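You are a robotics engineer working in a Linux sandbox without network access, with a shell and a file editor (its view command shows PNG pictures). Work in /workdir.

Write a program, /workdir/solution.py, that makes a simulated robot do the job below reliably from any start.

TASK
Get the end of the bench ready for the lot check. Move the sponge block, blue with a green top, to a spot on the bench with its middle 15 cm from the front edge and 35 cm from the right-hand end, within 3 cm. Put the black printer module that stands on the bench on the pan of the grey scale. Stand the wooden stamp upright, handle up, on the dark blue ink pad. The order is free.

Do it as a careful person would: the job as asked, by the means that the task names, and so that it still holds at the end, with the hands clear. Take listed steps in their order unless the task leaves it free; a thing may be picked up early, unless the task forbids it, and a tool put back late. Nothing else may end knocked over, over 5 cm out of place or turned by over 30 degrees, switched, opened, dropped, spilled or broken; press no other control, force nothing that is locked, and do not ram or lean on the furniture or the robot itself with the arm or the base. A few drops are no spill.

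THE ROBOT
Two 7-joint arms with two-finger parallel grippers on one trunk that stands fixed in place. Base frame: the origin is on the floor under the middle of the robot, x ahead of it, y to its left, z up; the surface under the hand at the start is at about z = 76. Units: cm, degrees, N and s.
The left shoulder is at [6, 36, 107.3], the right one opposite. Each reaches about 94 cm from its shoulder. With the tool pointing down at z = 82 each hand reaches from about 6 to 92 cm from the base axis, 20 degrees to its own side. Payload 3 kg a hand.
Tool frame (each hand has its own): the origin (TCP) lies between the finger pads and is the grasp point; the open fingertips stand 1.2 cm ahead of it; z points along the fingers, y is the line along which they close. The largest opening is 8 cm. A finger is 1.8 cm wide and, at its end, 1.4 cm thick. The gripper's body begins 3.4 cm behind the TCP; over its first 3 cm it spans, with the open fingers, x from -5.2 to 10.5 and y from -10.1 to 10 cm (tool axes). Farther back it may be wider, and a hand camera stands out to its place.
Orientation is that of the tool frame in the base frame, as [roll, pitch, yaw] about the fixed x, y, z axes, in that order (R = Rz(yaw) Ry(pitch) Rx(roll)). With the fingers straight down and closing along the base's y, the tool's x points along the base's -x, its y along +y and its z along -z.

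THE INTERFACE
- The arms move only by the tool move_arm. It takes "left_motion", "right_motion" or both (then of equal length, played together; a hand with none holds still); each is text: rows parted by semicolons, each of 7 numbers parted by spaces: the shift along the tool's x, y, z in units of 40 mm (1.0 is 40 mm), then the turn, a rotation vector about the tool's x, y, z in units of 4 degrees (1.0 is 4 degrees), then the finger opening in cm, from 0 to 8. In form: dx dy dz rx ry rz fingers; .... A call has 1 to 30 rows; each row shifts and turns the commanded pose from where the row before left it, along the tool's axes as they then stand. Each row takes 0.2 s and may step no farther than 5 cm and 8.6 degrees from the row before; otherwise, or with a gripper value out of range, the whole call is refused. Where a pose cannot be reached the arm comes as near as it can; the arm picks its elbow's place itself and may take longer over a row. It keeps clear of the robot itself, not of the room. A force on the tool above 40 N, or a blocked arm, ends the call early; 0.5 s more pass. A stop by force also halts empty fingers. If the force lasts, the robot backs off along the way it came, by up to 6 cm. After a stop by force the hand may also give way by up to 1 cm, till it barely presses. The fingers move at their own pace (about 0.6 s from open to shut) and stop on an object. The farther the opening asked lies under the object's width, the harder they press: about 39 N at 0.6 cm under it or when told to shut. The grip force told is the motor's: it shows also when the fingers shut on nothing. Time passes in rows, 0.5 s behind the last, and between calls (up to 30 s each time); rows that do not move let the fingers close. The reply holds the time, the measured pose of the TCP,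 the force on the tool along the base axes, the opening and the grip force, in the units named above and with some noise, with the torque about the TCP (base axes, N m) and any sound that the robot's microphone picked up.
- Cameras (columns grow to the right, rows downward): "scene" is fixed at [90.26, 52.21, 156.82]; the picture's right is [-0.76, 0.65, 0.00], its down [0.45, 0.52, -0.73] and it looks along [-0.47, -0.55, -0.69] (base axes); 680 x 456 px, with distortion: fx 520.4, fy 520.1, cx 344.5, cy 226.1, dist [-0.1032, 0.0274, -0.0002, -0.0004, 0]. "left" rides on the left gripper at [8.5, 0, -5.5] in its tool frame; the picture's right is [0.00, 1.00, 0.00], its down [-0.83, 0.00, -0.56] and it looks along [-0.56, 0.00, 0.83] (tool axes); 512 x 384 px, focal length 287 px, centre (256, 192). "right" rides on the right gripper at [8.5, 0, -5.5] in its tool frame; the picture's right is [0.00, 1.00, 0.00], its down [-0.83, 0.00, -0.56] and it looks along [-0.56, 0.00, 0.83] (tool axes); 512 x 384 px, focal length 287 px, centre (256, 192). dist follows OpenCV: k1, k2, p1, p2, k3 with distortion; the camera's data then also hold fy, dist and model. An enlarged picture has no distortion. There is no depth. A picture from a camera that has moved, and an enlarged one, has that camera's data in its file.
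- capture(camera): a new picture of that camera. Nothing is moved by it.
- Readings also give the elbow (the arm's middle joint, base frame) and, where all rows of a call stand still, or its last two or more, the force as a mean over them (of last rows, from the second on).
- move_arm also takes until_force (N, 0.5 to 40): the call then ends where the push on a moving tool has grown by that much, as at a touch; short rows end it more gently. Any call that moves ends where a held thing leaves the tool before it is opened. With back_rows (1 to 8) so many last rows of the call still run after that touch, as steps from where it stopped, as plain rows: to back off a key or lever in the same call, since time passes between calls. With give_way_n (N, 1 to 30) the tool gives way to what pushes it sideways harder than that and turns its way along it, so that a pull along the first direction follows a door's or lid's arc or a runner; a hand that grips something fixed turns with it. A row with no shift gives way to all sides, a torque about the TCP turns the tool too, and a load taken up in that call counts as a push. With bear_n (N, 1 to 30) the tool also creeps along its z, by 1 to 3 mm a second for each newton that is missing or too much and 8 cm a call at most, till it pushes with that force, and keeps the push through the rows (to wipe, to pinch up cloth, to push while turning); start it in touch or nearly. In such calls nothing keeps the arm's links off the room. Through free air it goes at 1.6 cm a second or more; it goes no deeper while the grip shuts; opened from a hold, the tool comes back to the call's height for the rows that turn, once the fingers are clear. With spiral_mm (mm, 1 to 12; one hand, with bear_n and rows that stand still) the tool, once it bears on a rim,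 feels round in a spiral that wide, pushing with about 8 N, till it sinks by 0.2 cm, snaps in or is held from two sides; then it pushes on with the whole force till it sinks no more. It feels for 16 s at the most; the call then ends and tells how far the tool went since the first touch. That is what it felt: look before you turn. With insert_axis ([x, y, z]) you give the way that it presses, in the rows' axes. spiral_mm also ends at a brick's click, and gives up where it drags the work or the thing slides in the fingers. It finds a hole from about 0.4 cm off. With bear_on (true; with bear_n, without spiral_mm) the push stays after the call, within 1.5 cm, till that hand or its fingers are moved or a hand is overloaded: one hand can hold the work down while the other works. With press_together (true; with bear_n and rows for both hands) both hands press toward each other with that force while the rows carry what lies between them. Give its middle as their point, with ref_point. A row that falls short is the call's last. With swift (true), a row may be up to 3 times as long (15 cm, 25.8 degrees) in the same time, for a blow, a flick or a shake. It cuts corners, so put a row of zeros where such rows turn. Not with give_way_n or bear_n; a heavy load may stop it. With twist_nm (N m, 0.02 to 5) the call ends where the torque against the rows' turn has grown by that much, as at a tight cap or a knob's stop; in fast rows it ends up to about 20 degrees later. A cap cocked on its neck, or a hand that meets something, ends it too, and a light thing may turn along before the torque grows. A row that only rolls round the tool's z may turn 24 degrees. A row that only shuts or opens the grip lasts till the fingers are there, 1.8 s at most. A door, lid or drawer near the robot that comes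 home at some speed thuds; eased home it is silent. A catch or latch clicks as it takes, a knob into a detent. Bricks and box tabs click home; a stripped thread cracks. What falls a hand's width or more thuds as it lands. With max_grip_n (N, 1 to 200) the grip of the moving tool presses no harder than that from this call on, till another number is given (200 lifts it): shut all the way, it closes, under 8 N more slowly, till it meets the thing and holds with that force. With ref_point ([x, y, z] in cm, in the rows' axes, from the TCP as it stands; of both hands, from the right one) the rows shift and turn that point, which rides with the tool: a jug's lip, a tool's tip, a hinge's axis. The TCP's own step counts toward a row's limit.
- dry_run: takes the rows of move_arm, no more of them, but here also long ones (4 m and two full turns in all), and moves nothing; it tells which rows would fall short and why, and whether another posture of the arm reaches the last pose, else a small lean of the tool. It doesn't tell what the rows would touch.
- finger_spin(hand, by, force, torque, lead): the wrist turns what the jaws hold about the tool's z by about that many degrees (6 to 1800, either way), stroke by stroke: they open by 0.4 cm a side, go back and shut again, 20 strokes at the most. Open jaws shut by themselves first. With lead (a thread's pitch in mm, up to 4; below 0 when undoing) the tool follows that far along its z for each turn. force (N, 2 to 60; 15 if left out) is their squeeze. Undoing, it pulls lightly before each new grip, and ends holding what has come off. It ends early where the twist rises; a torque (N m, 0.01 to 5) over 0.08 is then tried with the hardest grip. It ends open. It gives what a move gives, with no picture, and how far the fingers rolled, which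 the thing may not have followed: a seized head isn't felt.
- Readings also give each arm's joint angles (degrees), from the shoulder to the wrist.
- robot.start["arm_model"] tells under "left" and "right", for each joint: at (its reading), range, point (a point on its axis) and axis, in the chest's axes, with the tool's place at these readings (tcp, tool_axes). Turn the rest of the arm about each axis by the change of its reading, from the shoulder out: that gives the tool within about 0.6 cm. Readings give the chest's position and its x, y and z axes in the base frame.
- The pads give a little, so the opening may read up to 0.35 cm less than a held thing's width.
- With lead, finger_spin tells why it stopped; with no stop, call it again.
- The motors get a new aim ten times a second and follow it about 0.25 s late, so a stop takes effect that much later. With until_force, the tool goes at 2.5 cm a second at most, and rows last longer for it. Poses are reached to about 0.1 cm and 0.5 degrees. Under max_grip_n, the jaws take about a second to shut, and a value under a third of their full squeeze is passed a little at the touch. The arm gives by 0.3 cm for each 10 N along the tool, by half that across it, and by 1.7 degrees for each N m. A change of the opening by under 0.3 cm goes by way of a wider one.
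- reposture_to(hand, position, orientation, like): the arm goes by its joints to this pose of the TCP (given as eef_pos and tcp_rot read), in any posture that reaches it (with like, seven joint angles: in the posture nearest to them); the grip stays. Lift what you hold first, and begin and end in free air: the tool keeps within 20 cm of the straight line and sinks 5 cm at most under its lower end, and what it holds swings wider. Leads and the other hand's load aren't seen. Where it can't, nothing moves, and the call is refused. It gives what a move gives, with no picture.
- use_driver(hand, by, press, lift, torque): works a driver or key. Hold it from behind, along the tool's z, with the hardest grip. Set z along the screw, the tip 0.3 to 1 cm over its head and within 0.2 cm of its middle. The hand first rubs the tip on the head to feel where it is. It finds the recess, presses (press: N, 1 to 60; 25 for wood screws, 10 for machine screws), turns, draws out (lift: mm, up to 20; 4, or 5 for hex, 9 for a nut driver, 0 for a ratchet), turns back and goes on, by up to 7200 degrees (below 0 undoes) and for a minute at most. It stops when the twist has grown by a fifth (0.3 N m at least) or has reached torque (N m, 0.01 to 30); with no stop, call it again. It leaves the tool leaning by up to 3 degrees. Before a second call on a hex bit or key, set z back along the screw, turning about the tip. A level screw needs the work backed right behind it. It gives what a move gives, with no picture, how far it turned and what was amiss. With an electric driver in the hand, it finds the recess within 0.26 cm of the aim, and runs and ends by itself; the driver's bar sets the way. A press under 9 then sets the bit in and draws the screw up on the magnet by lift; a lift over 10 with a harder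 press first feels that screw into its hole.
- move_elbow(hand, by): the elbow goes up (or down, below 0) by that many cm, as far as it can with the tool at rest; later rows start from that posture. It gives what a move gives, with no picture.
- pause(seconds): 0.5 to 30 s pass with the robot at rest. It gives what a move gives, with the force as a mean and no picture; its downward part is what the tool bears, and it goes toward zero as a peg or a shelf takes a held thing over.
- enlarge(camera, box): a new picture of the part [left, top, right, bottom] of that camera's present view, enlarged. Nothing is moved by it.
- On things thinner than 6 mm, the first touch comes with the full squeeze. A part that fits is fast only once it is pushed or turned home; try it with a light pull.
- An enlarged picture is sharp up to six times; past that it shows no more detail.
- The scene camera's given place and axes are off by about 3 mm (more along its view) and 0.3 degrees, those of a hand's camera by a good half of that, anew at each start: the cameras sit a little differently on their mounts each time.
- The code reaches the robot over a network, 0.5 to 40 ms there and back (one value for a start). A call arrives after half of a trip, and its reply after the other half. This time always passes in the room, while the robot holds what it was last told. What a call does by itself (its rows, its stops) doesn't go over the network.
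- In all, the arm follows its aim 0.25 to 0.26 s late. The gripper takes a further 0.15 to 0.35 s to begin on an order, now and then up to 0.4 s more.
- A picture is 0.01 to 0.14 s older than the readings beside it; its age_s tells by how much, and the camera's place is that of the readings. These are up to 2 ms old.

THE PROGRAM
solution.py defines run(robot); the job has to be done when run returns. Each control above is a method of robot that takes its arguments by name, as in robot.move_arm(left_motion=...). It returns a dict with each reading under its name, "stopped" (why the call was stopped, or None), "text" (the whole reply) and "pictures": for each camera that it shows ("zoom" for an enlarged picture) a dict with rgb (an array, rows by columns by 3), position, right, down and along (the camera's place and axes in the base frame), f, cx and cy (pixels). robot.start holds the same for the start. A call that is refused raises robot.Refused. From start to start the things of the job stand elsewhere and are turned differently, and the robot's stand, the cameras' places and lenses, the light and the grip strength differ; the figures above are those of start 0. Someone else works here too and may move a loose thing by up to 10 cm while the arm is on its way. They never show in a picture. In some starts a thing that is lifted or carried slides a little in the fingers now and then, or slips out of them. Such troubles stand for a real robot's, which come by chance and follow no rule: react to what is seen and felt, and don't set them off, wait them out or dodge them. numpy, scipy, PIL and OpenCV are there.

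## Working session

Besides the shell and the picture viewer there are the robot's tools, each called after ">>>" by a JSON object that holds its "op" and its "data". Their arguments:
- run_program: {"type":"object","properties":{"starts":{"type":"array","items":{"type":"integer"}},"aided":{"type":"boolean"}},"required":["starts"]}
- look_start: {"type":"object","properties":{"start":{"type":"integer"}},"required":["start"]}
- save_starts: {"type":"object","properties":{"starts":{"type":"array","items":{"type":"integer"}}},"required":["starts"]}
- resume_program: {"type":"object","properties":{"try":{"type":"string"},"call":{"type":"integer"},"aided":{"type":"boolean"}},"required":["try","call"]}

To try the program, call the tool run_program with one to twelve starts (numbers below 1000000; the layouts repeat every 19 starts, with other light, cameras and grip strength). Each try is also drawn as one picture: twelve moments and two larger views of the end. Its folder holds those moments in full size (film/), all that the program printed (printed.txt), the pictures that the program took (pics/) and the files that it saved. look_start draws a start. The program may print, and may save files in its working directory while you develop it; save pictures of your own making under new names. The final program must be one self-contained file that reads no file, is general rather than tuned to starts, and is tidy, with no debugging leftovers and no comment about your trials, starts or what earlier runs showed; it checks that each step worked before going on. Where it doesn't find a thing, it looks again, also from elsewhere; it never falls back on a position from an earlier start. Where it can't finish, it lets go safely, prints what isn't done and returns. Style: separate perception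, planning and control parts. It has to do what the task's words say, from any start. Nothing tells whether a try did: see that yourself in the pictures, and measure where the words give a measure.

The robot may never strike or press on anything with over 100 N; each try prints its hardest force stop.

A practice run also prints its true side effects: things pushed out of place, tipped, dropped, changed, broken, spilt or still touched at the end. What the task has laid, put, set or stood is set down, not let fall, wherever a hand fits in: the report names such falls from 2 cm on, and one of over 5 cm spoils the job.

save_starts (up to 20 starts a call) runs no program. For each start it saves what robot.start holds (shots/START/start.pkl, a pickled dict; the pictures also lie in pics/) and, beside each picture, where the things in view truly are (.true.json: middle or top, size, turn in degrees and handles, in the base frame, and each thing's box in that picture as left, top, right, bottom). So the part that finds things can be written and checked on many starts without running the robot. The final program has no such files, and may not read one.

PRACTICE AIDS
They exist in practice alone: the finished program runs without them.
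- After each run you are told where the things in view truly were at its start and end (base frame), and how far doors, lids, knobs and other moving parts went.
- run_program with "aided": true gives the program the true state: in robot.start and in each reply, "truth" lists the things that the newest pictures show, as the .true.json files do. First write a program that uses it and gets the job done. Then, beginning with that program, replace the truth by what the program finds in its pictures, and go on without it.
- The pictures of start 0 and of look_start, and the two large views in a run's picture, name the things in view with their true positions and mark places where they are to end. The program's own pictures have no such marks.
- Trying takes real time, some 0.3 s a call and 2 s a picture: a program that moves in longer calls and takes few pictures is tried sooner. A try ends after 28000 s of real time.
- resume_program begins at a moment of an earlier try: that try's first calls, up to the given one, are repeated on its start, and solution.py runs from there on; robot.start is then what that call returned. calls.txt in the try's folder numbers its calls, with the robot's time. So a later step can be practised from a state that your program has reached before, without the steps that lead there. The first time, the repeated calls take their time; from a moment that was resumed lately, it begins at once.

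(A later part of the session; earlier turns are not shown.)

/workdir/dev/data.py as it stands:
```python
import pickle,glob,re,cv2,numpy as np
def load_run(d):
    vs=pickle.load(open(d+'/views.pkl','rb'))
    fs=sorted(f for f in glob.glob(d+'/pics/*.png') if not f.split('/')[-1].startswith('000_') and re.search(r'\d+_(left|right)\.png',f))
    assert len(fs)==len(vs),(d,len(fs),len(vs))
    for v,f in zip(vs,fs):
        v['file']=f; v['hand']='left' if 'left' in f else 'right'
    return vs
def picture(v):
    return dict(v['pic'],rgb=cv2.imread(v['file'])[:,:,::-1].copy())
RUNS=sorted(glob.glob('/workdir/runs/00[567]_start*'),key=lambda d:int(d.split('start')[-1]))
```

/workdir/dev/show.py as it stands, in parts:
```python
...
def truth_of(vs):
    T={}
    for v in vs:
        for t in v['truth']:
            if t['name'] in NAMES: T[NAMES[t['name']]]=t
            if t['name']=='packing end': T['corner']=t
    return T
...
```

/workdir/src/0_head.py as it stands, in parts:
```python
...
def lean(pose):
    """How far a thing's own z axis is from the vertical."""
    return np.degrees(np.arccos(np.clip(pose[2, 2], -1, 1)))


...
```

```bash
cd /workdir; cat src/[0-9]_*.py > solution.py; awk 'length>120{print FILENAME": "FNR": "length}' solution.py; python -c "import solution; print('ok')"; grep -n -i "trial\|start [0-9]\|debug\|TODO" solution.py; cat dev/sab3.py; cat dev/spy.py; cat dev/lib.py
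```

```text
ok


# ---- development only: let go at a random moment of a carry, to practise the recovery ----
_follow=Hand.follow; _S={'rng':None,'left':None}
def _drop(self,path,*a,**k):
    if _S['rng'] is None:
        r=_S['rng']=np.random.default_rng(int(self.robot.start['pictures']['scene']['f']*7717))
        _S['left']={'module':int(r.choice([1,1,2])),'stamp':int(r.random()<.6),'sponge':int(r.random()<.25)}
    r=_S['rng']
    if path is not None and self.load and _S['left'][self.load.name] and len(path.poses)>8 and np.linalg.norm((path.poses[-1]-self.pose)[:2,3])>5:
        n=self.load.name; _S['left'][n]-=1; k=r.integers(3,len(path.poses)-1)
        if n=='module' and r.random()<.5:
            mids=[point_of(p,self.load.pose[:3,3]) for p in path.poses]; sc=_S['scene']
            on=[i for i,m in enumerate(mids) if sc.support_under(m)=='scale']
            if on and on[0]>3: k=min(on[0]+r.integers(-2,1),len(mids)-2)
        tip=r.normal(0,9,2)*(n!='sponge'); poses=[shift(*p[:3,3])@turn('xy',tip*np.clip((i-k+4)/4,0,1))@shift(*-p[:3,3])@p if i>k-4 else p for i,p in enumerate(path.poses[:k+1])]
        try: self.run(poses)
        except Setback: pass
        self.open(OPENING[n]); raise Setback('SABOTAGE at %s'%self.pose[:2,3].round())
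    return _follow(self,path,*a,**k)
Hand.follow=_drop
_wrap(Job,'survey',lambda s,r:_S.update(scene=s.scene))
def _att(s,r,t):
    T=LOG['truth'].get(t.name) or {}
    print(' ',t.name[:3],t.hand[0],'tilt%.0f'%(180-lean(t.grasp)),'stop' if t.stop is not None else '','->',_e(t.name,s.scene.things.get(t.name)),np.round(T.get('centre',0),1).tolist())
_wrap(Job,'attempt',_att)


# ---- development logging only ----
import pickle
NAMES={'sponge':'sponge','tested printer module':'module','rubber stamp':'stamp','ink pad':'pad','kitchen scale':'scale','spray bottle':'bottle'}
LOG={'views':[], 'truth':{}, 'n':0,'t':0}
class Spy:
    def __init__(s,r): s.r=r; s.start=r.start; s.Refused=r.Refused
    def __getattr__(s,k):
        f=getattr(s.r,k)
        def g(**kw):
            o=f(**kw); LOG['n']+=1; LOG['t']=o.get('t',LOG['t']); LOG['last']=o if 't' in o else LOG['last']
            if k=='capture' and o.get('truth'):
                LOG['truth'].update({NAMES[t['name']]:t for t in o['truth'] if t['name'] in NAMES})
            if k=='capture':
                h=kw['camera']; LOG['views'].append(dict(n=LOG['n'],hand=h,tool=shift(*LOG['last'][h+'_eef_pos'])@turn('xyz',LOG['last'][h+'_tcp_rot']),width=LOG['last'][h+'_gripper_width'],truth=o.get('truth'),pic={a:b for a,b in o['pictures'][h].items() if a!='rgb'}))
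            if k=='reposture_to': print('  [%d] REPOSTURE'%LOG['n'])
            if o.get('stopped') and 'changed by as much' not in o['stopped']: print('  [%d t=%.0f]'%(LOG['n'],o['t']),o['stopped'][:90])
            return o
        return g
def _e(n,p):
    t=LOG['truth'].get(n)
    if p is None: return n+':None'
    if not t: return '%s:%s/%.0f'%(n,middle_of(n,p).round(1).tolist(),lean(p))
    return '%s:%.1f/%.0f-%.0f'%(n,np.linalg.norm((middle_of(n,p)-t['centre'])[:2]),lean(p),t.get('tilt') or 0)
def _wrap(cls,name,after):
    f=getattr(cls,name)
    def g(self,*a,**k):
        r=f(self,*a,**k); after(self,r,*a); return r
    setattr(cls,name,g)
VERBOSE=True
if VERBOSE:
    _wrap(Job,'survey',lambda s,r:print('[%d t=%.0f] survey'%(LOG['n'],LOG['t']),*[_e(n,s.scene.things.get(n)) for n in ('module','sponge','stamp','pad','scale','bottle')],'todo',s.undone()))
    _wrap(Errand,'sight',lambda s,r:print('  [%d] sight'%LOG['n'],_e(s.name,r)))
    _wrap(Hand,'grip',lambda s,r,n:print('  [%d] grip'%LOG['n'],s.name,s.width,'tilt %.0f'%(180-lean(s.pose))))
    _wrap(Hand,'lower_to_touch',lambda s,r,h:print('  [%d] touch'%LOG['n'],r,'%.2f'%(s.pose[2,3]-h),s.width))
    _wrap(Job,'run',lambda s,r:print('joints',*[np.degrees(h.joints).round().tolist() for h in s.hands]))
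_wrap(Errand,'support_has_moved',lambda s,r:r and print('  [%d] SUPPORT MOVED'%LOG['n'],_e(SUPPORT[s.name],s.scene.things[SUPPORT[s.name]])))
_wrap(Job,'look_from',lambda s,r,v:(v is MORE_VIEWPOINTS or len(r)!=4) and print('  [%d] views'%LOG['n'],len(r),v is MORE_VIEWPOINTS))
_run=run
def run(robot):
    try: _run(Spy(robot))
    finally: pickle.dump(LOG['views'],open('views.pkl','wb'))
import pickle, json, glob, sys, time, numpy as np
src=''.join(open(f).read() for f in sorted(glob.glob('/workdir/src/[0-9]_*.py')))
exec(compile(src,'solution','exec'),globals())
NAMES={'sponge':'sponge','tested printer module':'module','rubber stamp':'stamp','ink pad':'pad','kitchen scale':'scale','spray bottle':'bottle','anti-static brush':'brush'}
exec(open('/workdir/dev/truthscene.py').read())
def load_start(s):
    st=pickle.load(open(f'/workdir/shots/{s}/start.pkl','rb')); sc=Scene()
    for cam in ['scene','left','right']: truth_into(sc,json.load(open(f'/workdir/shots/{s}/pics/000_{cam}.true.json'))['things'])
    if 'bottle' not in sc.things: sc.things['bottle']=sc.corner@shift(64,62)@turn('z',-110)@shift(.35)
    return st,sc
from data import *
exec(open('/workdir/dev/show.py').read())
exec(open('/workdir/dev/shim.py').read())
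```

>>> {"op": "run_program", "data": {"starts": [130,131,132,133,134,135,136,137,138,139]}}

```text
start 130: the program ran to its end; ended at 213 s after 84 calls; force stops 0; side effects: none; picture: runs/033_start130/film.png
truly, at the start (base frame, cm): sponge middle [63.7, 24.4, 77.6]; packing end top [55.0, 20.0, 76.0], turned -90.0 degrees; tested printer module middle [45.1, -5.8, 77.6], turned -173.0 degrees; kitchen scale pan top [58.8, -25.0, 77.8], turned -90.0 degrees; rubber stamp middle [82.1, 11.5, 79.9], turned -12.0 degrees; ink pad middle [60.3, -8.9, 76.6], turned -95.0 degrees; spray bottle trigger middle [83.3, 25.4, 98.5], turned to -0.0 degrees (shut 0.0, open 20.0); spray bottle middle [82.0, 22.0, 89.5], turned -110.0 degrees; lot card middle [63.0, 8.0, 76.0], turned -86.0 degrees; kitchen scale middle [57.0, -25.0, 76.9], turned -90.0 degrees; anti-static brush middle [67.9, 42.3, 77.0], turned -10.0 degrees; emergency stop button middle [73.5, 62.0, 83.8], slid to 0.0 (shut 0.0, open 0.7)
truly, at the end (base frame, cm): sponge middle [32.7, -5.3, 77.6]; packing end top [55.0, 20.0, 76.0], turned -90.0 degrees; tested printer module middle [58.8, -25.0, 79.4], turned 165.0 degrees; kitchen scale pan top [58.8, -25.0, 77.8], turned -90.0 degrees; rubber stamp middle [60.0, -8.9, 81.1], turned -83.0 degrees; ink pad middle [60.3, -8.9, 76.6], turned -95.0 degrees; reject bin middle [53.5, 61.0, 78.7], turned -90.0 degrees
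truly, parts that move: spray bottle trigger turns from 0 (shut) to 20 (open) degrees: -0 at the start, -0 to -0 on the way, -0 at the end; emergency stop button slides from 0 (shut) to 7 (open) mm: 0 at the start, 0 to 0 on the way, 0 at the end; kitchen scale tare button slides from 0 (shut) to 2 (open) mm: -0 at the start, -0 to -0 on the way, -0 at the end; lamp switch turns from -11 (shut) to 11 (open) degrees: 11 at the start, 11 to 11 on the way, 11 at the end
The bench is ready for the lot check.

start 131: the program ran to its end; ended at 217 s after 85 calls; force stops 0; side effects: none; picture: runs/033_start131/film.png
truly, at the start (base frame, cm): sponge middle [50.1, 32.3, 77.6]; packing end top [65.0, 20.0, 76.0], turned -90.0 degrees; tested printer module middle [39.2, 14.2, 77.6], turned 42.0 degrees; kitchen scale pan top [68.8, -25.0, 77.8], turned -90.0 degrees; rubber stamp middle [60.6, -8.4, 79.9], turned 7.0 degrees; ink pad middle [57.3, 1.8, 76.6], turned -88.0 degrees; kitchen scale tare button middle [58.4, -30.5, 77.9], slid to -0.0 (shut 0.0, open 0.2); kitchen scale middle [67.0, -25.0, 76.9], turned -90.0 degrees; lot card middle [73.0, 8.0, 76.0], turned -86.0 degrees; spray bottle trigger middle [93.3, 25.4, 98.5], turned to -0.0 degrees (shut 0.0, open 20.0); spray bottle middle [92.0, 22.0, 89.5], turned -110.0 degrees; anti-static brush middle [77.9, 42.3, 77.0], turned -10.0 degrees
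truly, at the end (base frame, cm): sponge middle [42.8, -5.4, 77.6]; packing end top [65.0, 20.0, 76.0], turned -90.0 degrees; tested printer module middle [68.7, -25.1, 79.4], turned -15.0 degrees; kitchen scale pan top [68.8, -25.0, 77.8], turned -90.0 degrees; rubber stamp middle [57.1, 1.7, 81.1], turned 90.0 degrees; ink pad middle [57.3, 1.8, 76.6], turned -88.0 degrees
truly, parts that move: kitchen scale tare button slides from 0 (shut) to 2 (open) mm: -0 at the start, -0 to -0 on the way, -0 at the end; spray bottle trigger turns from 0 (shut) to 20 (open) degrees: -0 at the start, -0 to -0 on the way, -0 at the end
The bench is ready for the lot check.

start 132: the program ran to its end; ended at 214 s after 86 calls; force stops 0; side effects: none; picture: runs/033_start132/film.png
truly, at the start (base frame, cm): sponge middle [64.4, 33.9, 77.6]; packing end top [65.0, 25.0, 76.0], turned -90.0 degrees; tested printer module middle [59.2, 12.2, 77.6], turned 24.0 degrees; kitchen scale pan top [68.8, -20.0, 77.8], turned -90.0 degrees; rubber stamp middle [86.2, 0.2, 79.9], turned 28.0 degrees; ink pad middle [69.5, -2.3, 76.6], turned 140.0 degrees; kitchen scale tare button middle [58.4, -25.5, 77.9], slid to -0.0 (shut 0.0, open 0.2); kitchen scale middle [67.0, -20.0, 76.9], turned -90.0 degrees; lot card middle [73.0, 13.0, 76.0], turned -86.0 degrees; anti-static brush middle [77.9, 47.3, 77.0], turned -10.0 degrees
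truly, at the end (base frame, cm): sponge middle [43.0, -0.6, 77.6]; packing end top [65.0, 25.0, 76.0], turned -90.0 degrees; tested printer module middle [68.8, -20.3, 79.4], turned 0.0 degrees; kitchen scale pan top [68.8, -20.0, 77.8], turned -90.0 degrees; rubber stamp middle [69.6, -2.5, 81.1], turned -42.0 degrees; ink pad middle [69.5, -2.3, 76.6], turned 140.0 degrees
truly, parts that move: kitchen scale tare button slides from 0 (shut) to 2 (open) mm: -0 at the start, -0 to -0 on the way, -0 at the end; spray bottle trigger turns from 0 (shut) to 20 (open) degrees: -0 at the start, -0 to -0 on the way, -0 at the end
The bench is ready for the lot check.

start 133: the program ran to its end; ended at 209 s after 85 calls; force stops 0; side effects: none; picture: runs/033_start133/film.png
truly, at the start (base frame, cm): sponge middle [45.2, 27.2, 77.6]; packing end top [55.0, 10.0, 76.0], turned -90.0 degrees; tested printer module middle [34.4, 6.0, 77.6], turned -152.0 degrees; kitchen scale pan top [58.8, -35.0, 77.8], turned -90.0 degrees; rubber stamp middle [75.4, -18.1, 79.9], turned -121.0 degrees; ink pad middle [81.9, -9.1, 76.6], turned 175.0 degrees; kitchen scale middle [57.0, -35.0, 76.9], turned -90.0 degrees; kitchen scale tare button middle [48.4, -40.5, 77.9], slid to -0.0 (shut 0.0, open 0.2); anti-static brush middle [67.9, 32.3, 77.0], turned -10.0 degrees; spray bottle middle [82.0, 12.0, 89.5], turned -110.0 degrees; lot card middle [63.0, -2.0, 76.0], turned -86.0 degrees; reject bin middle [53.5, 51.0, 78.7], turned -90.0 degrees; emergency stop button middle [73.5, 52.0, 83.8], slid to 0.0 (shut 0.0, open 0.7)
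truly, at the end (base frame, cm): sponge middle [33.1, -14.7, 77.6]; packing end top [55.0, 10.0, 76.0], turned -90.0 degrees; tested printer module middle [58.8, -34.5, 79.4], turned 150.0 degrees; kitchen scale pan top [58.8, -35.0, 77.8], turned -90.0 degrees; rubber stamp middle [81.8, -9.2, 81.1], turned -179.0 degrees; ink pad middle [81.9, -9.1, 76.6], turned 175.0 degrees; kitchen scale tare button middle [48.4, -40.5, 77.9], slid to -0.0 (shut 0.0, open 0.2); reject bin middle [53.5, 51.0, 78.7], turned -90.0 degrees
truly, parts that move: kitchen scale tare button slides from 0 (shut) to 2 (open) mm: -0 at the start, -0 to -0 on the way, -0 at the end; emergency stop button slides from 0 (shut) to 7 (open) mm: 0 at the start, 0 to 0 on the way, 0 at the end; spray bottle trigger turns from 0 (shut) to 20 (open) degrees: -0 at the start, -0 to -0 on the way, -0 at the end
The bench is ready for the lot check.

start 134: the program ran to its end; ended at 346 s after 139 calls; force stops 0; side effects: none; picture: runs/033_start134/film.png
truly, at the start (base frame, cm): sponge middle [78.1, 29.0, 77.6]; packing end top [65.0, 15.0, 76.0], turned -90.0 degrees; tested printer module middle [44.1, 3.3, 77.6], turned -39.0 degrees; kitchen scale pan top [68.8, -30.0, 77.8], turned -90.0 degrees; rubber stamp middle [85.3, -13.1, 79.9], turned -58.0 degrees; ink pad middle [63.5, -10.2, 76.6], turned 152.0 degrees; kitchen scale tare button middle [58.4, -35.5, 77.9], slid to -0.0 (shut 0.0, open 0.2); kitchen scale middle [67.0, -30.0, 76.9], turned -90.0 degrees; lot card middle [73.0, 3.0, 76.0], turned -86.0 degrees; anti-static brush middle [77.9, 37.3, 77.0], turned -10.0 degrees; spray bottle trigger middle [93.3, 20.4, 98.5], turned to -0.0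 degrees (shut 0.0, open 20.0)
truly, at the end (base frame, cm): sponge middle [42.7, -10.5, 77.6]; packing end top [65.0, 15.0, 76.0], turned -90.0 degrees; tested printer module middle [68.8, -30.0, 79.4], turned -90.0 degrees; kitchen scale pan top [68.8, -30.0, 77.8], turned -90.0 degrees; rubber stamp middle [63.4, -10.2, 81.1], turned -31.0 degrees; ink pad middle [63.5, -10.2, 76.6], turned 152.0 degrees
truly, parts that move: kitchen scale tare button slides from 0 (shut) to 2 (open) mm: -0 at the start, -0 to -0 on the way, -0 at the end; spray bottle trigger turns from 0 (shut) to 20 (open) degrees: -0 at the start, -0 to -0 on the way, -0 at the end
The module needs another look: stopped in row 11 (right hand): the held thing left the tool; the commanded pose is now the measured one
The module needs another look: it does not lie as it was seen
The module needs another look: stopped in row 11 (right hand): the held thing left the tool; the commanded pose is now the measured one
The bench is ready for the lot check.

start 135: the program ran to its end; ended at 219 s after 86 calls; force stops 0; side effects: none; picture: runs/033_start135/film.png
truly, at the start (base frame, cm): sponge middle [55.0, 19.0, 77.6]; packing end top [65.0, 20.0, 76.0], turned -90.0 degrees; tested printer module middle [42.2, 27.0, 77.6], turned -6.0 degrees; kitchen scale pan top [68.8, -25.0, 77.8], turned -90.0 degrees; rubber stamp middle [84.0, 1.1, 79.9], turned 110.0 degrees; ink pad middle [54.9, -3.1, 76.6], turned -88.0 degrees; kitchen scale tare button middle [58.4, -30.5, 77.9], slid to -0.0 (shut 0.0, open 0.2); kitchen scale middle [67.0, -25.0, 76.9], turned -90.0 degrees; anti-static brush middle [77.8, 42.3, 77.0], turned -10.0 degrees; reject bin middle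 [63.5, 61.0, 78.7], turned -90.0 degrees; lot card middle [73.0, 8.0, 76.0], turned -86.0 degrees; spray bottle trigger middle [93.3, 25.4, 98.5], turned to -0.0 degrees (shut 0.0, open 20.0); spray bottle middle [92.0, 22.0, 89.5], turned -110.0 degrees; emergency stop button middle [83.5, 62.0, 83.8], slid to 0.0 (shut 0.0, open 0.7)
truly, at the end (base frame, cm): sponge middle [43.0, -5.5, 77.6]; packing end top [65.0, 20.0, 76.0], turned -90.0 degrees; tested printer module middle [68.9, -25.2, 79.4], turned -60.0 degrees; kitchen scale pan top [68.8, -25.0, 77.8], turned -90.0 degrees; rubber stamp middle [54.7, -3.3, 81.1], turned 87.0 degrees; ink pad middle [54.9, -3.1, 76.6], turned -88.0 degrees
truly, parts that move: kitchen scale tare button slides from 0 (shut) to 2 (open) mm: -0 at the start, -0 to -0 on the way, -0 at the end; spray bottle trigger turns from 0 (shut) to 20 (open) degrees: -0 at the start, -0 to -0 on the way, -0 at the end; emergency stop button slides from 0 (shut) to 7 (open) mm: 0 at the start, 0 to 0 on the way, 0 at the end
The bench is ready for the lot check.

start 136: the program ran to its end; ended at 221 s after 86 calls; force stops 0; side effects: none; picture: runs/033_start136/film.png
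truly, at the start (base frame, cm): sponge middle [60.1, 22.3, 77.6]; packing end top [65.0, 20.0, 76.0], turned -90.0 degrees; tested printer module middle [60.1, 8.8, 77.6], turned -110.0 degrees; kitchen scale pan top [68.8, -25.0, 77.8], turned -90.0 degrees; rubber stamp middle [90.8, 4.0, 79.9], turned 22.0 degrees; ink pad middle [73.5, -3.3, 76.6], turned -169.0 degrees; kitchen scale tare button middle [58.4, -30.5, 77.9], slid to -0.0 (shut 0.0, open 0.2); kitchen scale middle [67.0, -25.0, 76.9], turned -90.0 degrees; anti-static brush middle [77.9, 42.3, 77.0], turned -10.0 degrees; lot card middle [73.0, 8.0, 76.0], turned -86.0 degrees; spray bottle middle [92.0, 22.0, 89.5], turned -110.0 degrees; reject bin middle [63.5, 61.0, 78.7], turned -90.0 degrees
truly, at the end (base frame, cm): sponge middle [43.2, -5.3, 77.6]; packing end top [65.0, 20.0, 76.0], turned -90.0 degrees; tested printer module middle [68.9, -25.3, 79.4], turned -150.0 degrees; kitchen scale pan top [68.8, -25.0, 77.8], turned -90.0 degrees; rubber stamp middle [73.5, -3.6, 81.1], turned -5.0 degrees; ink pad middle [73.5, -3.3, 76.6], turned -169.0 degrees
truly, parts that move: kitchen scale tare button slides from 0 (shut) to 2 (open) mm: -0 at the start, -0 to -0 on the way, -0 at the end; spray bottle trigger turns from 0 (shut) to 20 (open) degrees: -0 at the start, -0 to -0 on the way, -0 at the end
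The bench is ready for the lot check.

start 137: the program ran to its end; ended at 215 s after 86 calls; force stops 0; side effects: none; picture: runs/033_start137/film.png
truly, at the start (base frame, cm): sponge middle [60.5, 20.3, 77.6]; packing end top [55.0, 10.0, 76.0], turned -90.0 degrees; tested printer module middle [42.9, 21.0, 77.6], turned 136.0 degrees; kitchen scale pan top [58.8, -35.0, 77.8], turned -90.0 degrees; rubber stamp middle [79.6, 1.1, 79.9], turned -20.0 degrees; ink pad middle [67.7, -20.0, 76.6], turned 175.0 degrees; kitchen scale middle [57.0, -35.0, 76.9], turned -90.0 degrees; kitchen scale tare button middle [48.4, -40.5, 77.9], slid to -0.0 (shut 0.0, open 0.2); anti-static brush middle [67.9, 32.3, 77.0], turned -10.0 degrees; lot card middle [63.0, -2.0, 76.0], turned -86.0 degrees; spray bottle middle [82.0, 12.0, 89.5], turned -110.0 degrees; reject bin middle [53.5, 51.0, 78.7], turned -90.0 degrees
truly, at the end (base frame, cm): sponge middle [32.4, -15.9, 77.6]; packing end top [55.0, 10.0, 76.0], turned -90.0 degrees; tested printer module middle [58.6, -35.1, 79.4], turned 76.0 degrees; kitchen scale pan top [58.8, -35.0, 77.8], turned -90.0 degrees; rubber stamp middle [67.6, -20.3, 81.1], turned -5.0 degrees; ink pad middle [67.7, -20.0, 76.6], turned 175.0 degrees; kitchen scale tare button middle [48.4, -40.5, 77.9], slid to -0.0 (shut 0.0, open 0.2); reject bin middle [53.5, 51.0, 78.7], turned -90.0 degrees
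truly, parts that move: kitchen scale tare button slides from 0 (shut) to 2 (open) mm: -0 at the start, -0 to -0 on the way, -0 at the end; spray bottle trigger turns from 0 (shut) to 20 (open) degrees: -0 at the start, -0 to -0 on the way, -0 at the end; emergency stop button slides from 0 (shut) to 7 (open) mm: 0 at the start, 0 to 0 on the way, 0 at the end
The bench is ready for the lot check.

start 138: the program ran to its end; ended at 214 s after 84 calls; force stops 0; side effects: none; picture: runs/033_start138/film.png
truly, at the start (base frame, cm): sponge middle [57.7, 8.5, 77.6]; packing end top [65.0, 20.0, 76.0], turned -90.0 degrees; tested printer module middle [37.6, 5.9, 77.6], turned 20.0 degrees; kitchen scale pan top [68.8, -25.0, 77.8], turned -90.0 degrees; rubber stamp middle [86.1, 2.1, 79.9], turned -109.0 degrees; ink pad middle [68.0, -7.3, 76.6], turned -19.0 degrees; kitchen scale tare button middle [58.4, -30.5, 77.9], slid to -0.0 (shut 0.0, open 0.2); kitchen scale middle [67.0, -25.0, 76.9], turned -90.0 degrees; lot card middle [73.0, 8.0, 76.0], turned -86.0 degrees; anti-static brush middle [77.9, 42.3, 77.0], turned -10.0 degrees; spray bottle middle [92.0, 22.0, 89.5], turned -110.0 degrees
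truly, at the end (base frame, cm): sponge middle [43.0, -5.2, 77.6]; packing end top [65.0, 20.0, 76.0], turned -90.0 degrees; tested printer module middle [68.8, -24.9, 79.4], turned -30.0 degrees; kitchen scale pan top [68.8, -25.0, 77.8], turned -90.0 degrees; rubber stamp middle [68.2, -7.2, 81.1], turned 162.0 degrees; ink pad middle [68.0, -7.3, 76.6], turned -19.0 degrees
truly, parts that move: kitchen scale tare button slides from 0 (shut) to 2 (open) mm: -0 at the start, -0 to -0 on the way, -0 at the end; spray bottle trigger turns from 0 (shut) to 20 (open) degrees: -0 at the start, -0 to -0 on the way, -0 at the end
The bench is ready for the lot check.

start 139: the program ran to its end; ended at 264 s after 108 calls; force stops 0; side effects: none; picture: runs/033_start139/film.png
truly, at the start (base frame, cm): sponge middle [71.6, 26.4, 77.6]; packing end top [70.0, 25.0, 76.0], turned -90.0 degrees; tested printer module middle [45.0, 18.6, 77.6], turned -162.0 degrees; kitchen scale pan top [73.8, -20.0, 77.8], turned -90.0 degrees; rubber stamp middle [87.3, -5.1, 79.9], turned -120.0 degrees; ink pad middle [61.7, -1.1, 76.6], turned -79.0 degrees; kitchen scale tare button middle [63.4, -25.5, 77.9], slid to -0.0 (shut 0.0, open 0.2); kitchen scale middle [72.0, -20.0, 76.9], turned -90.0 degrees; lot card middle [78.0, 13.0, 76.0], turned -86.0 degrees; anti-static brush middle [82.9, 47.3, 77.0], turned -10.0 degrees; spray bottle middle [97.0, 27.0, 89.5], turned -110.0 degrees
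truly, at the end (base frame, cm): sponge middle [48.3, -0.3, 77.6]; packing end top [70.0, 25.0, 76.0], turned -90.0 degrees; tested printer module middle [74.3, -19.9, 79.4], turned 165.0 degrees; kitchen scale pan top [73.8, -20.0, 77.8], turned -90.0 degrees; rubber stamp middle [61.7, -1.2, 81.1], turned -78.0 degrees; ink pad middle [61.7, -1.1, 76.6], turned -79.0 degrees
truly, parts that move: kitchen scale tare button slides from 0 (shut) to 2 (open) mm: -0 at the start, -0 to -0 on the way, -0 at the end; emergency stop button slides from 0 (shut) to 7 (open) mm: 0 at the start, 0 to 0 on the way, 0 at the end
The module needs another look: stopped in row 11 (right hand): the held thing left the tool; the commanded pose is now the measured one
The bench is ready for the lot check.
```

View /workdir/runs/033_start134/film.png

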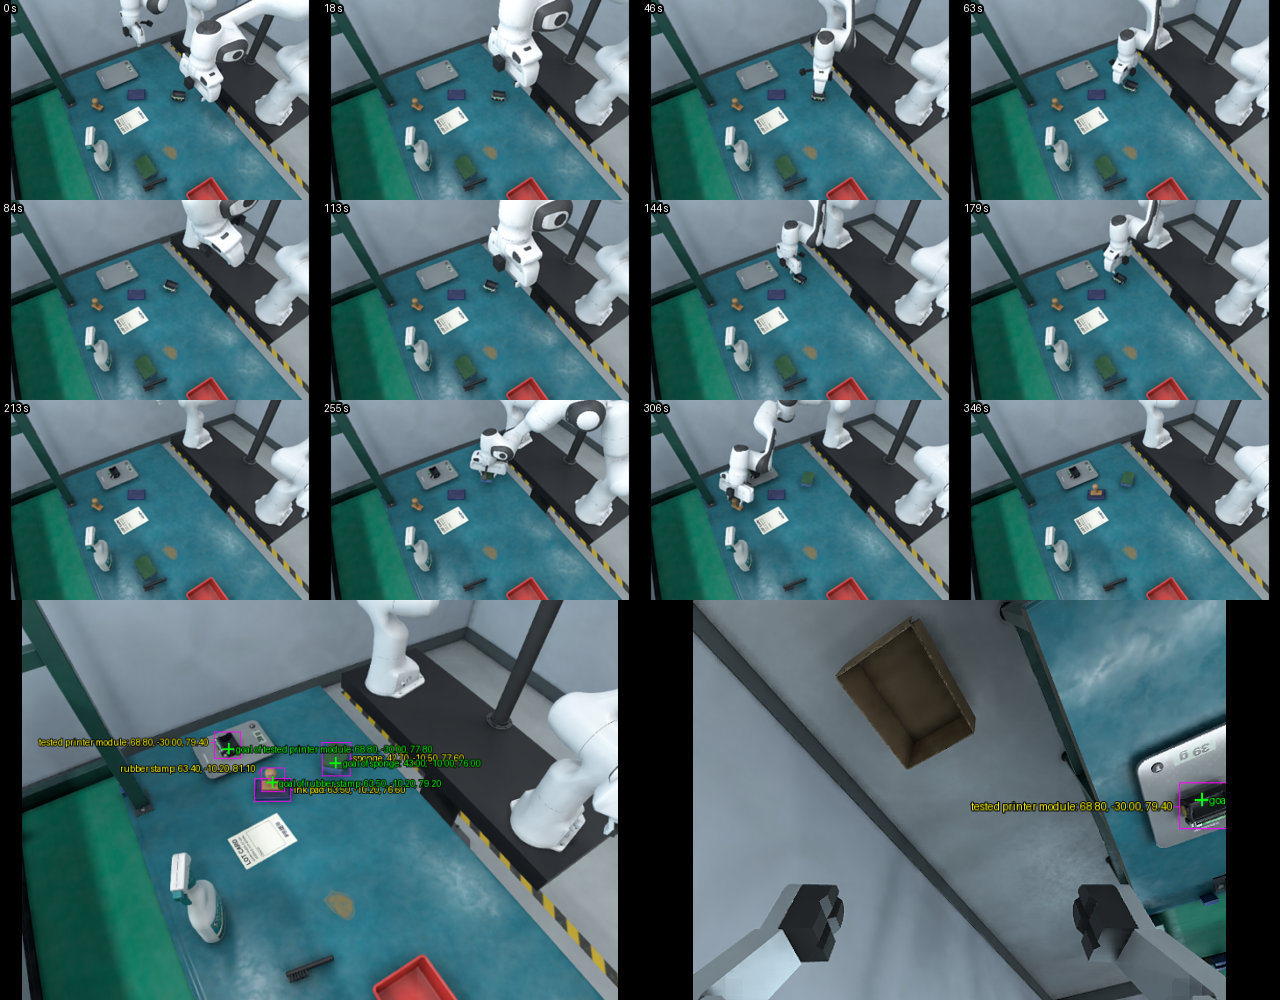

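```bash
cd /workdir; cat runs/033_start134/calls.txt | cut -c1-170 | sed -n 15,95p; ls runs/033_start134 runs/033_start134/pics | head -80
```

```text
15 45.9 s capture
16 48.7 s move_arm
17 48.7 s capture
18 52.9 s move_arm
19 56.0 s move_arm
20 58.4 s move_arm
21 61.1 s move_arm
22 63.4 s move_arm
23 66.1 s move_arm
24 66.1 s capture
25 71.4 s move_arm
26 71.4 s capture
27 73.7 s move_arm
28 73.7 s capture
29 77.7 s move_arm
30 82.0 s move_arm
31 82.0 s capture
32 84.4 s move_arm
33 84.4 s capture
34 88.3 s move_arm
35 97.2 s move_arm
36 97.3 s capture
37 101.9 s move_arm
38 101.9 s capture
39 104.2 s move_arm
40 104.3 s capture
41 108.2 s move_arm
42 112.5 s move_arm
43 112.6 s capture
44 114.9 s move_arm
45 114.9 s capture
46 118.9 s move_arm
47 129.6 s move_arm
48 129.6 s capture
49 132.3 s move_arm
50 132.3 s capture
51 136.4 s move_arm
52 138.9 s move_arm
53 141.2 s move_arm
54 144.2 s move_arm
55 146.5 s move_arm
56 149.2 s move_arm
57 149.2 s capture
58 153.4 s move_arm
59 153.4 s capture
60 155.8 s move_arm
61 155.8 s capture
62 159.7 s move_arm
63 164.0 s move_arm
64 164.1 s capture
65 166.4 s move_arm
66 166.4 s capture
67 170.3 s move_arm
68 179.3 s move_arm
69 179.3 s capture
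70 182.0 s move_arm
71 182.0 s capture
72 185.9 s move_arm
73 189.0 s move_arm
74 191.1 s move_arm
75 196.1 s move_arm
76 196.1 s capture
77 198.2 s move_arm
78 201.5 s move_arm
79 203.6 s move_arm
80 206.3 s move_arm
81 206.3 s capture
82 210.8 s move_arm
83 210.8 s capture
84 213.1 s move_arm
85 213.2 s capture
86 217.1 s move_arm
87 221.4 s move_arm
88 221.4 s capture
89 223.8 s move_arm
90 223.8 s capture
91 227.7 s move_arm
92 236.0 s move_arm
93 236.1 s capture
94 238.3 s move_arm
95 238.3 s capture
runs/033_start134:
calls.txt
film
film.png
pics
printed.txt
solution.py

runs/033_start134/pics:
000_left.json
000_left.png
000_right.json
000_right.png
000_scene.json
000_scene.png
008_left.json
008_left.png
010_left.json
010_left.png
014_right.json
014_right.png
017_right.json
017_right.png
021_right.json
021_right.png
023_right.json
023_right.png
033_right.json
033_right.png
036_right.json
036_right.png
038_right.json
038_right.png
042_left.json
042_left.png
045_left.json
045_left.png
049_right.json
049_right.png
051_right.json
051_right.png
054_right.json
054_right.png
058_left.json
058_left.png
060_left.json
060_left.png
065_right.json
065_right.png
067_right.json
067_right.png
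076_right.json
076_right.png
079_right.json
079_right.png
081_right.json
081_right.png
085_left.json
085_left.png
087_left.json
087_left.png
091_right.json
091_right.png
093_right.json
093_right.png
099_right.json
099_right.png
105_right.json
105_right.png
107_right.json
107_right.png
110_right.json
110_right.png
113_left.json
113_left.png
115_left.json
115_left.png
119_left.json
119_left.png
121_left.json
```

```bash
cd /workdir; cp solution.py dev/final_v5.py; cat runs/032_start55/printed.txt; echo ------; cat runs/032_start49/printed.txt; cat dev/data.py dev/show.py dev/shim.py; cat dev/t14.py
```

```text
The module needs another look: SABOTAGE at [ 54. -24.]
  mod r tilt0  -> module:0.3/15-24 [54.1, -23.3, 78.7]
  mod r tilt15  -> module:0.5/0-25 [68.7, -24.5, 79.6]
  spo l tilt0  -> sponge:0.3/0-0 [42.9, -5.3, 77.6]
The stamp needs another look: SABOTAGE at [59. -2.]
  sta r tilt8  -> stamp:0.1/108-108 [56.1, -10.4, 78.2]
The stamp needs another look: it did not touch down at the expected height
  sta r tilt22  -> stamp:0.4/108-108 [56.2, -10.5, 78.2]
  sta l tilt8 stop -> stamp:0.3/108-108 [42.1, 16.2, 78.2]
The stamp needs another look: it does not lie as it was seen
  sta r tilt0  -> stamp:0.0/108-108 [42.1, 16.2, 78.2]
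The stamp needs another look: it does not lie as it was seen
  sta r tilt0  -> stamp:0.1/108-108 [42.1, 16.2, 78.2]
The stamp needs another look: it does not lie as it was seen
  sta r tilt0  -> stamp:0.1/108-108 [42.1, 16.2, 78.2]
The stamp needs another look: it does not lie as it was seen
  sta l tilt8  -> stamp:0.1/108-108 [42.1, 16.2, 78.2]
The stamp needs another look: it does not lie as it was seen
  sta l tilt8  -> stamp:0.2/108-108 [42.1, 16.2, 78.2]
Not done: the stamp does not stand on the ink pad
------
The module needs another look: SABOTAGE at [ 58. -14.]
  mod r tilt0  -> module:0.5/15-21 [58.6, -14.1, 78.7]
  mod r tilt16  -> module:0.1/25-25 [58.8, -25.1, 79.6]
  mod r tilt15  -> module:0.1/0-0 [58.8, -24.9, 79.4]
The sponge needs another look: SABOTAGE at [36.  4.]
  spo l tilt0  -> sponge:0.3/0-0 [36.3, 3.9, 77.6]
  spo l tilt0  -> sponge:0.3/0-0 [32.7, -5.5, 77.6]
The stamp needs another look: SABOTAGE at [62. -6.]
  sta l tilt15  -> stamp:0.3/90-89 [65.6, -12.7, 77.6]
The stamp needs another look: it is not in view
  sta r tilt8 stop -> stamp:None [59.0, -6.6, 77.6]
The stamp needs another look: it is not in view
  sta r tilt15  -> stamp:None [59.0, -6.6, 77.6]
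The stamp needs another look: it is not in view
  sta r tilt15  -> stamp:None [59.0, -6.6, 77.6]
The stamp needs another look: it is not in view
  sta r tilt8  -> stamp:None [59.0, -6.6, 77.6]
  sta r tilt22  -> stamp:0.1/0-0 [47.9, -3.1, 81.1]
The bench is ready for the lot check.
import pickle,glob,re,cv2,numpy as np
def load_run(d):
    vs=pickle.load(open(d+'/views.pkl','rb'))
    fs=sorted(f for f in glob.glob(d+'/pics/*.png') if not f.split('/')[-1].startswith('000_') and re.search(r'\d+_(left|right)\.png',f))
    assert len(fs)==len(vs),(d,len(fs),len(vs))
    for v,f in zip(vs,fs):
        v['file']=f; v['hand']='left' if 'left' in f else 'right'
    return vs
def picture(v):
    return dict(v['pic'],rgb=cv2.imread(v['file'])[:,:,::-1].copy())
RUNS=sorted(glob.glob('/workdir/runs/00[567]_start*'),key=lambda d:int(d.split('start')[-1]))
import cv2,numpy as np
def draw(view,rgb,things,scale=1):
    im=np.ascontiguousarray(rgb[:,:,::-1]); im=(im*(0.6+0.4*view.clear[...,None])).astype('u1')
    if scale!=1: im=cv2.resize(im,None,fx=scale,fy=scale)
    for n,p in things.items():
        for part in (LOOKS[n].body,*LOOKS[n].marks):
            for piece in part.pieces:
                uv=(view.project(transform(p,piece))+.5)*scale-.5
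                cv2.polylines(im,[cv2.convexHull((uv*16).astype('i4'))],True,(0,0,255) if part is LOOKS[n].body else (255,0,255),1,cv2.LINE_AA,4)
    return im
def mont(ims,cols,out='/workdir/dev/t.png'):
    ims=list(ims)
    while len(ims)%cols: ims.append(ims[0]*0)
    cv2.imwrite(out,np.vstack([np.hstack(ims[i:i+cols]) for i in range(0,len(ims),cols)]))
def mk(v): return View(picture(v),v['tool'],v['width'])
def truth_of(vs):
    T={}
    for v in vs:
        for t in v['truth']:
            if t['name'] in NAMES: T[NAMES[t['name']]]=t
            if t['name']=='packing end': T['corner']=t
    return T
def err(n,p,t):
    c=point_of(p,(0,0,size_of(n)[2]/2))
    if n=='sponge':
        k=np.array(t['corners']); e=[k[1]-k[0],k[2]-k[1]]; yaw=bearing(max(e,key=lambda v:np.linalg.norm(v[:2])))
    else: yaw=t['yaw']+(90 if n=='scale' else 0)
    d=c-t['centre']
    return np.r_[d,wrap(bearing(p[:3,0])-yaw,360 if n in('module','scale') else 180),lean(p)-(t.get('tilt') or 0)]
def crop(v,n,p,half=7,S=256,view=None,line=True):
    view=view or mk(v); rgb=picture(v)['rgb']; c=point_of(p,(0,0,size_of(n)[2]/2)); uv=view.project(c); r=half*view.focal/np.linalg.norm(c-view.origin)
    k=S/(2*r); M=np.array([[k,0,S/2-k*uv[0]],[0,k,S/2-k*uv[1]]])
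    a=cv2.warpAffine(np.ascontiguousarray(rgb[:,:,::-1]),M,(S,S))
    for part in (LOOKS[n].body,*LOOKS[n].marks) if line else ():
        for piece in part.pieces:
            q=view.project(transform(p,piece))@M[:,:2].T+M[:,2]; cv2.polylines(a,[cv2.convexHull((q*16).astype('i4'))],True,(0,0,255),1,cv2.LINE_AA,4)
    e=view.evidence(LOOKS[n].body); b=cv2.warpAffine(cv2.cvtColor((127+127*e).astype('u1'),cv2.COLOR_GRAY2BGR),M,(S,S))
    if LOOKS[n].marks:
        m=cv2.warpAffine(np.maximum(view.evidence(LOOKS[n].marks[0]),0),M,(S,S)); b[...,0]=b[...,0]*(1-m); b[...,2]=b[...,2]*(1-m); b[...,1]=np.maximum(b[...,1],255*m)
    return [a,b]
def true_pose(t):
    R=turn('z',t['yaw'])@turn('x',-t['tilt']); return shift(*t['centre'])@R@shift(z=-1.6)


def plan_transfer(a,p,sc,n,stop=None): return Planner(a,p,[]).transfer(sc,n,stop)
def plan_next(a,p,sc,names): return Planner(a,p,[]).next_transfer(sc,names)
import sys; sys.path.insert(0,'/workdir/dev')
from lib import *
from multiprocessing import Pool
def one(d):
    vs=load_run(d); t=time.time(); sc,un=read_scene([mk(v) for v in vs[:4]],Scene()); t=time.time()-t
    T=truth_of([dict(v,truth=v['truth'] or []) for v in vs[:4]])
    e={n:(round(float(np.linalg.norm((middle_of(n,sc.things[n])-T[n]['centre'])[:2])),1),round(lean(sc.things[n]))) if n in sc.things else None for n in ('module','sponge','stamp')}
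    out=[d[-7:],list(e.values()),un or '',round(t,1)]
    if d[-2:] in ('38','41','42','45','46'):
        s2,_=read_scene([mk(v) for v in vs[-4:]],Scene(sc.corner,{n:p for n,p in sc.things.items() if n not in SUPPORT})); st,_=load_start(int(d[-2:])%19); arms={h:Arm(st,h) for h in HANDS}
        post={h:a.reach(np.radians(st[f'{h}_joint angles']),tool_pose((30,a.side*56,115),a.side*30)[None])[0][0] for h,a in arms.items()}
        n='stamp' if d[-2:] in ('38','45') else 'module'; t=time.time(); p=plan_next(arms,post,s2,[n])
        pickle.dump((s2.corner,s2.things),open('/tmp/end%s.pkl'%d[-2:],'wb'))
        out+=[n,round(lean(s2.things[n])),p and (p.hand,round(180-lean(p.grasp)),'roll',round(float(np.degrees(np.arcsin(p.grasp[2,1])))),p.grasp[:3,3].round(1),p.stop is not None),round(time.time()-t,1)]
    return out
if __name__=='__main__':
    for r in Pool(2).map(one,sys.argv[1:],1): print(*r)
```

```bash
cd /workdir; cat > dev/t15.py <<'E'
import sys; sys.path.insert(0,'/workdir/dev')
from lib import *
d='/workdir/runs/032_start55'
vs=load_run(d)
for i,v in enumerate(vs):
    t=truth_of([dict(v,truth=v['truth'] or [])]).get('stamp')
    print(i,v['n'],v['hand'],v['tool'][:3,3].round(1),round(180-lean(v['tool'])),v['width'],t and (np.round(t['centre'],1).tolist(),t.get('tilt'),round(t['yaw'])))
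E
OMP_NUM_THREADS=1 python dev/t15.py | sed -n 28,90p
```

```text
27 86 right [61.1 -8.1 87. ] 8 6.03 ([60.6, -8.4, 79.9], 0, 7)
28 94 right [57.6  1.4 95.4] 21 6.04 ([56.1, -10.4, 78.2], 108, -103)
29 96 right [ 55.7 -22.  118. ] 0 8.0 ([56.1, -10.4, 78.2], 108, -103)
30 98 right [ 44.2 -22.  122.1] 30 8.0 ([56.1, -10.4, 78.2], 108, -103)
31 101 left [ 56.  22. 118.] 0 8.0 ([56.1, -10.4, 78.2], 108, -103)
32 103 left [ 44.1  22.2 122.1] 30 8.0 ([56.1, -10.4, 78.2], 108, -103)
33 106 right [ 54.9 -16.1  87.1] 22 5.99 ([56.1, -10.4, 78.2], 108, -103)
34 108 right [ 55.3 -13.8  82.4] 22 5.99 ([56.1, -10.4, 78.2], 108, -103)
35 114 right [57.1  1.9 86.1] 85 3.02 ([57.2, 1.9, 84.9], 0, -89)
36 124 right [ 55.2 -15.4  87. ] 23 6.02 ([56.2, -10.5, 78.2], 108, -102)
37 126 right [ 55.9 -21.9 118. ] 0 7.99 ([56.2, -10.5, 78.2], 108, -102)
38 128 right [ 44.  -22.  121.9] 30 7.99 ([56.2, -10.5, 78.2], 108, -102)
39 131 left [ 56.1  22.  117.8] 0 8.0 ([56.2, -10.5, 78.2], 108, -102)
40 133 left [ 43.8  22.  122.3] 30 8.0 ([56.2, -10.5, 78.2], 108, -102)
41 137 left [ 55.6 -13.4  87.5] 7 6.02 ([56.2, -10.5, 78.2], 108, -102)
42 139 left [ 55.7 -12.8  82.7] 8 6.02 ([56.2, -10.5, 78.2], 108, -102)
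43 149 left [42.1 19.4 87.7] 7 6.01 ([42.1, 16.2, 78.2], 108, 90)
44 151 left [ 56.1  22.  118.2] 0 8.0 ([42.1, 16.2, 78.2], 108, 90)
45 153 left [ 44.1  22.  121.8] 30 8.0 ([42.1, 16.2, 78.2], 108, 90)
46 156 right [ 56.  -21.9 118. ] 0 7.99 ([42.1, 16.2, 78.2], 108, 90)
47 158 right [ 44.  -22.2 122.1] 30 7.99 ([42.1, 16.2, 78.2], 108, 90)
48 161 right [42.2 15.3 92.2] 0 6.0 ([42.1, 16.2, 78.2], 108, 90)
49 163 right [ 56.  -22.  118.1] 0 8.01 ([42.1, 16.2, 78.2], 108, 90)
50 165 right [ 44.1 -22.  122.1] 30 8.01 ([42.1, 16.2, 78.2], 108, 90)
51 168 left [ 56.2  21.9 118. ] 0 8.0 ([42.1, 16.2, 78.2], 108, 90)
52 170 left [ 44.   22.1 122. ] 30 8.0 ([42.1, 16.2, 78.2], 108, 90)
53 173 right [42.3 15.6 92. ] 0 5.98 ([42.1, 16.2, 78.2], 108, 90)
54 175 right [ 56.1 -22.1 117.9] 0 8.0 ([42.1, 16.2, 78.2], 108, 90)
55 177 right [ 44.  -21.9 121.9] 30 8.0 ([42.1, 16.2, 78.2], 108, 90)
56 180 left [ 56.   22.2 118.1] 0 8.0 ([42.1, 16.2, 78.2], 108, 90)
57 182 left [ 44.   21.9 122.2] 30 8.0 ([42.1, 16.2, 78.2], 108, 90)
58 185 right [42.1 15.4 92.1] 0 5.99 ([42.1, 16.2, 78.2], 108, 90)
59 187 right [ 56.4 -21.8 118. ] 0 8.0 ([42.1, 16.2, 78.2], 108, 90)
60 189 right [ 43.9 -21.9 122. ] 30 8.0 ([42.1, 16.2, 78.2], 108, 90)
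61 192 left [ 55.9  21.6 118.1] 0 8.0 ([42.1, 16.2, 78.2], 108, 90)
62 194 left [ 43.9  22.1 121.9] 30 8.0 ([42.1, 16.2, 78.2], 108, 90)
63 197 left [41.2 16.1 92.2] 8 6.0 ([42.1, 16.2, 78.2], 108, 90)
64 199 left [ 55.9  22.1 118. ] 0 7.98 ([42.1, 16.2, 78.2], 108, 90)
65 201 left [ 44.1  21.9 122.1] 30 7.98 ([42.1, 16.2, 78.2], 108, 90)
66 204 right [ 56. -22. 118.] 0 8.0 ([42.1, 16.2, 78.2], 108, 90)
67 206 right [ 44.  -22.1 122. ] 30 8.0 ([42.1, 16.2, 78.2], 108, 90)
68 209 left [41.4 16.4 92. ] 8 5.99 ([42.1, 16.2, 78.2], 108, 90)
69 211 left [ 56.  22. 118.] 0 8.0 ([42.1, 16.2, 78.2], 108, 90)
70 213 left [ 44.   22.  121.9] 30 8.0 ([42.1, 16.2, 78.2], 108, 90)
71 216 right [ 56.1 -22.  117.9] 0 8.0 ([42.1, 16.2, 78.2], 108, 90)
72 218 right [ 43.9 -22.  122. ] 30 8.0 ([42.1, 16.2, 78.2], 108, 90)
73 221 left [ 56.   22.1 118.5] 0 8.0 ([42.1, 16.2, 78.2], 108, 90)
74 223 left [ 44.   22.  121.9] 30 8.0 ([42.1, 16.2, 78.2], 108, 90)
75 226 right [ 55.8 -21.9 118. ] 0 8.0 ([42.1, 16.2, 78.2], 108, 90)
76 228 right [ 44.2 -22.  122.1] 30 8.0 ([42.1, 16.2, 78.2], 108, 90)
77 231 left [ 55.9  21.9 118.2] 0 8.0 ([42.1, 16.2, 78.2], 108, 90)
78 233 left [ 44.1  22.1 122.1] 30 8.0 ([42.1, 16.2, 78.2], 108, 90)
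79 236 right [ 55.9 -22.  118.2] 0 8.0 ([42.1, 16.2, 78.2], 108, 90)
80 238 right [ 44.1 -22.  121.9] 30 8.0 ([42.1, 16.2, 78.2], 108, 90)
```

```bash
cd /workdir; sed 's/032_start55/032_start49/' dev/t15.py > dev/t15b.py;  OMP_NUM_THREADS=1 python dev/t15b.py | sed -n 44,110p
```

```text
43 142 left [60.  -4.3 95.5] 18 6.01 ([65.6, -12.7, 77.6], 89, -144)
44 144 left [ 56.3  21.9 117.9] 0 8.04 ([65.6, -12.7, 77.6], 89, -144)
45 146 left [ 44.   21.8 122.2] 30 8.04 ([65.6, -12.7, 77.6], 89, -144)
46 149 right [ 56.2 -22.1 117.9] 0 8.0 ([65.6, -12.7, 77.6], 89, -144)
47 151 right [ 43.9 -22.3 122.2] 30 8.0 ([65.6, -12.7, 77.6], 89, -144)
48 154 right [ 67.3 -16.   88.6] 8 6.0 ([65.6, -12.7, 77.6], 89, -144)
49 156 right [ 67.3 -15.1  83.1] 7 6.0 ([59.0, -6.6, 77.6], 89, -146)
50 158 right [ 55.9 -22.  117.9] 0 7.99 ([59.0, -6.6, 77.6], 89, -146)
51 160 right [ 44.2 -22.  122.1] 30 7.99 ([59.0, -6.6, 77.6], 89, -146)
52 163 left [ 56.   22.4 118.1] 0 8.04 ([59.0, -6.6, 77.6], 89, -146)
53 165 left [ 44.1  21.8 122.2] 30 8.04 ([59.0, -6.6, 77.6], 89, -146)
54 168 right [ 61.5 -10.1  87.4] 15 6.03 ([59.0, -6.6, 77.6], 89, -146)
55 170 right [61.  -8.9 82.7] 15 6.03 ([59.0, -6.6, 77.6], 89, -146)
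56 172 right [ 56.1 -22.3 118. ] 0 7.98 ([59.0, -6.6, 77.6], 89, -146)
57 174 right [ 43.7 -21.9 122. ] 30 7.98 ([59.0, -6.6, 77.6], 89, -146)
58 177 left [ 56.   21.9 117.9] 0 8.04 ([59.0, -6.6, 77.6], 89, -146)
59 179 left [ 43.9  22.  122. ] 30 8.04 ([59.0, -6.6, 77.6], 89, -146)
60 182 right [ 61.6 -10.6  87.7] 15 5.99 ([59.0, -6.6, 77.6], 89, -146)
61 184 right [ 56.  -22.1 118.1] 0 7.99 ([59.0, -6.6, 77.6], 89, -146)
62 186 right [ 44.  -21.8 121.9] 30 7.99 ([59.0, -6.6, 77.6], 89, -146)
63 189 left [ 56.   22.3 118. ] 0 8.04 ([59.0, -6.6, 77.6], 89, -146)
64 191 left [ 44.   21.7 121.8] 30 8.04 ([59.0, -6.6, 77.6], 89, -146)
65 194 right [61.1 -9.5 87.8] 7 5.99 ([59.0, -6.6, 77.6], 89, -146)
66 196 right [60.6 -8.7 82.7] 8 5.99 ([59.0, -6.6, 77.6], 89, -146)
67 198 right [ 55.8 -22.  118.1] 0 8.0 ([59.0, -6.6, 77.6], 89, -146)
68 200 right [ 44.  -21.8 122.1] 30 8.0 ([59.0, -6.6, 77.6], 89, -146)
69 203 left [ 55.9  21.9 118. ] 0 8.04 ([59.0, -6.6, 77.6], 89, -146)
70 205 left [ 44.2  22.2 122. ] 30 8.04 ([59.0, -6.6, 77.6], 89, -146)
71 208 right [ 63.7 -10.6  87. ] 23 6.0 ([59.0, -6.6, 77.6], 89, -146)
72 210 right [61.7 -8.7 82.4] 23 6.0 ([59.0, -6.6, 77.6], 89, -146)
73 216 right [48.1 -3.4 86.2] 70 2.95 ([47.8, -3.3, 84.7], 6, 73)
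74 221 right [56.3 -7.9 86.2] 70 6.09 ([47.9, -3.1, 81.1], 0, 73)
75 223 right [ 55.8 -21.7 118. ] 0 8.02 ([47.9, -3.1, 81.1], 0, 73)
76 225 right [ 44.1 -22.1 122.2] 30 8.02 ([47.9, -3.1, 81.1], 0, 73)
77 228 left [ 56.1  22.  118. ] 0 8.04 ([47.9, -3.1, 81.1], 0, 73)
78 230 left [ 44.  22. 122.] 30 8.04 ([47.9, -3.1, 81.1], 0, 73)
```

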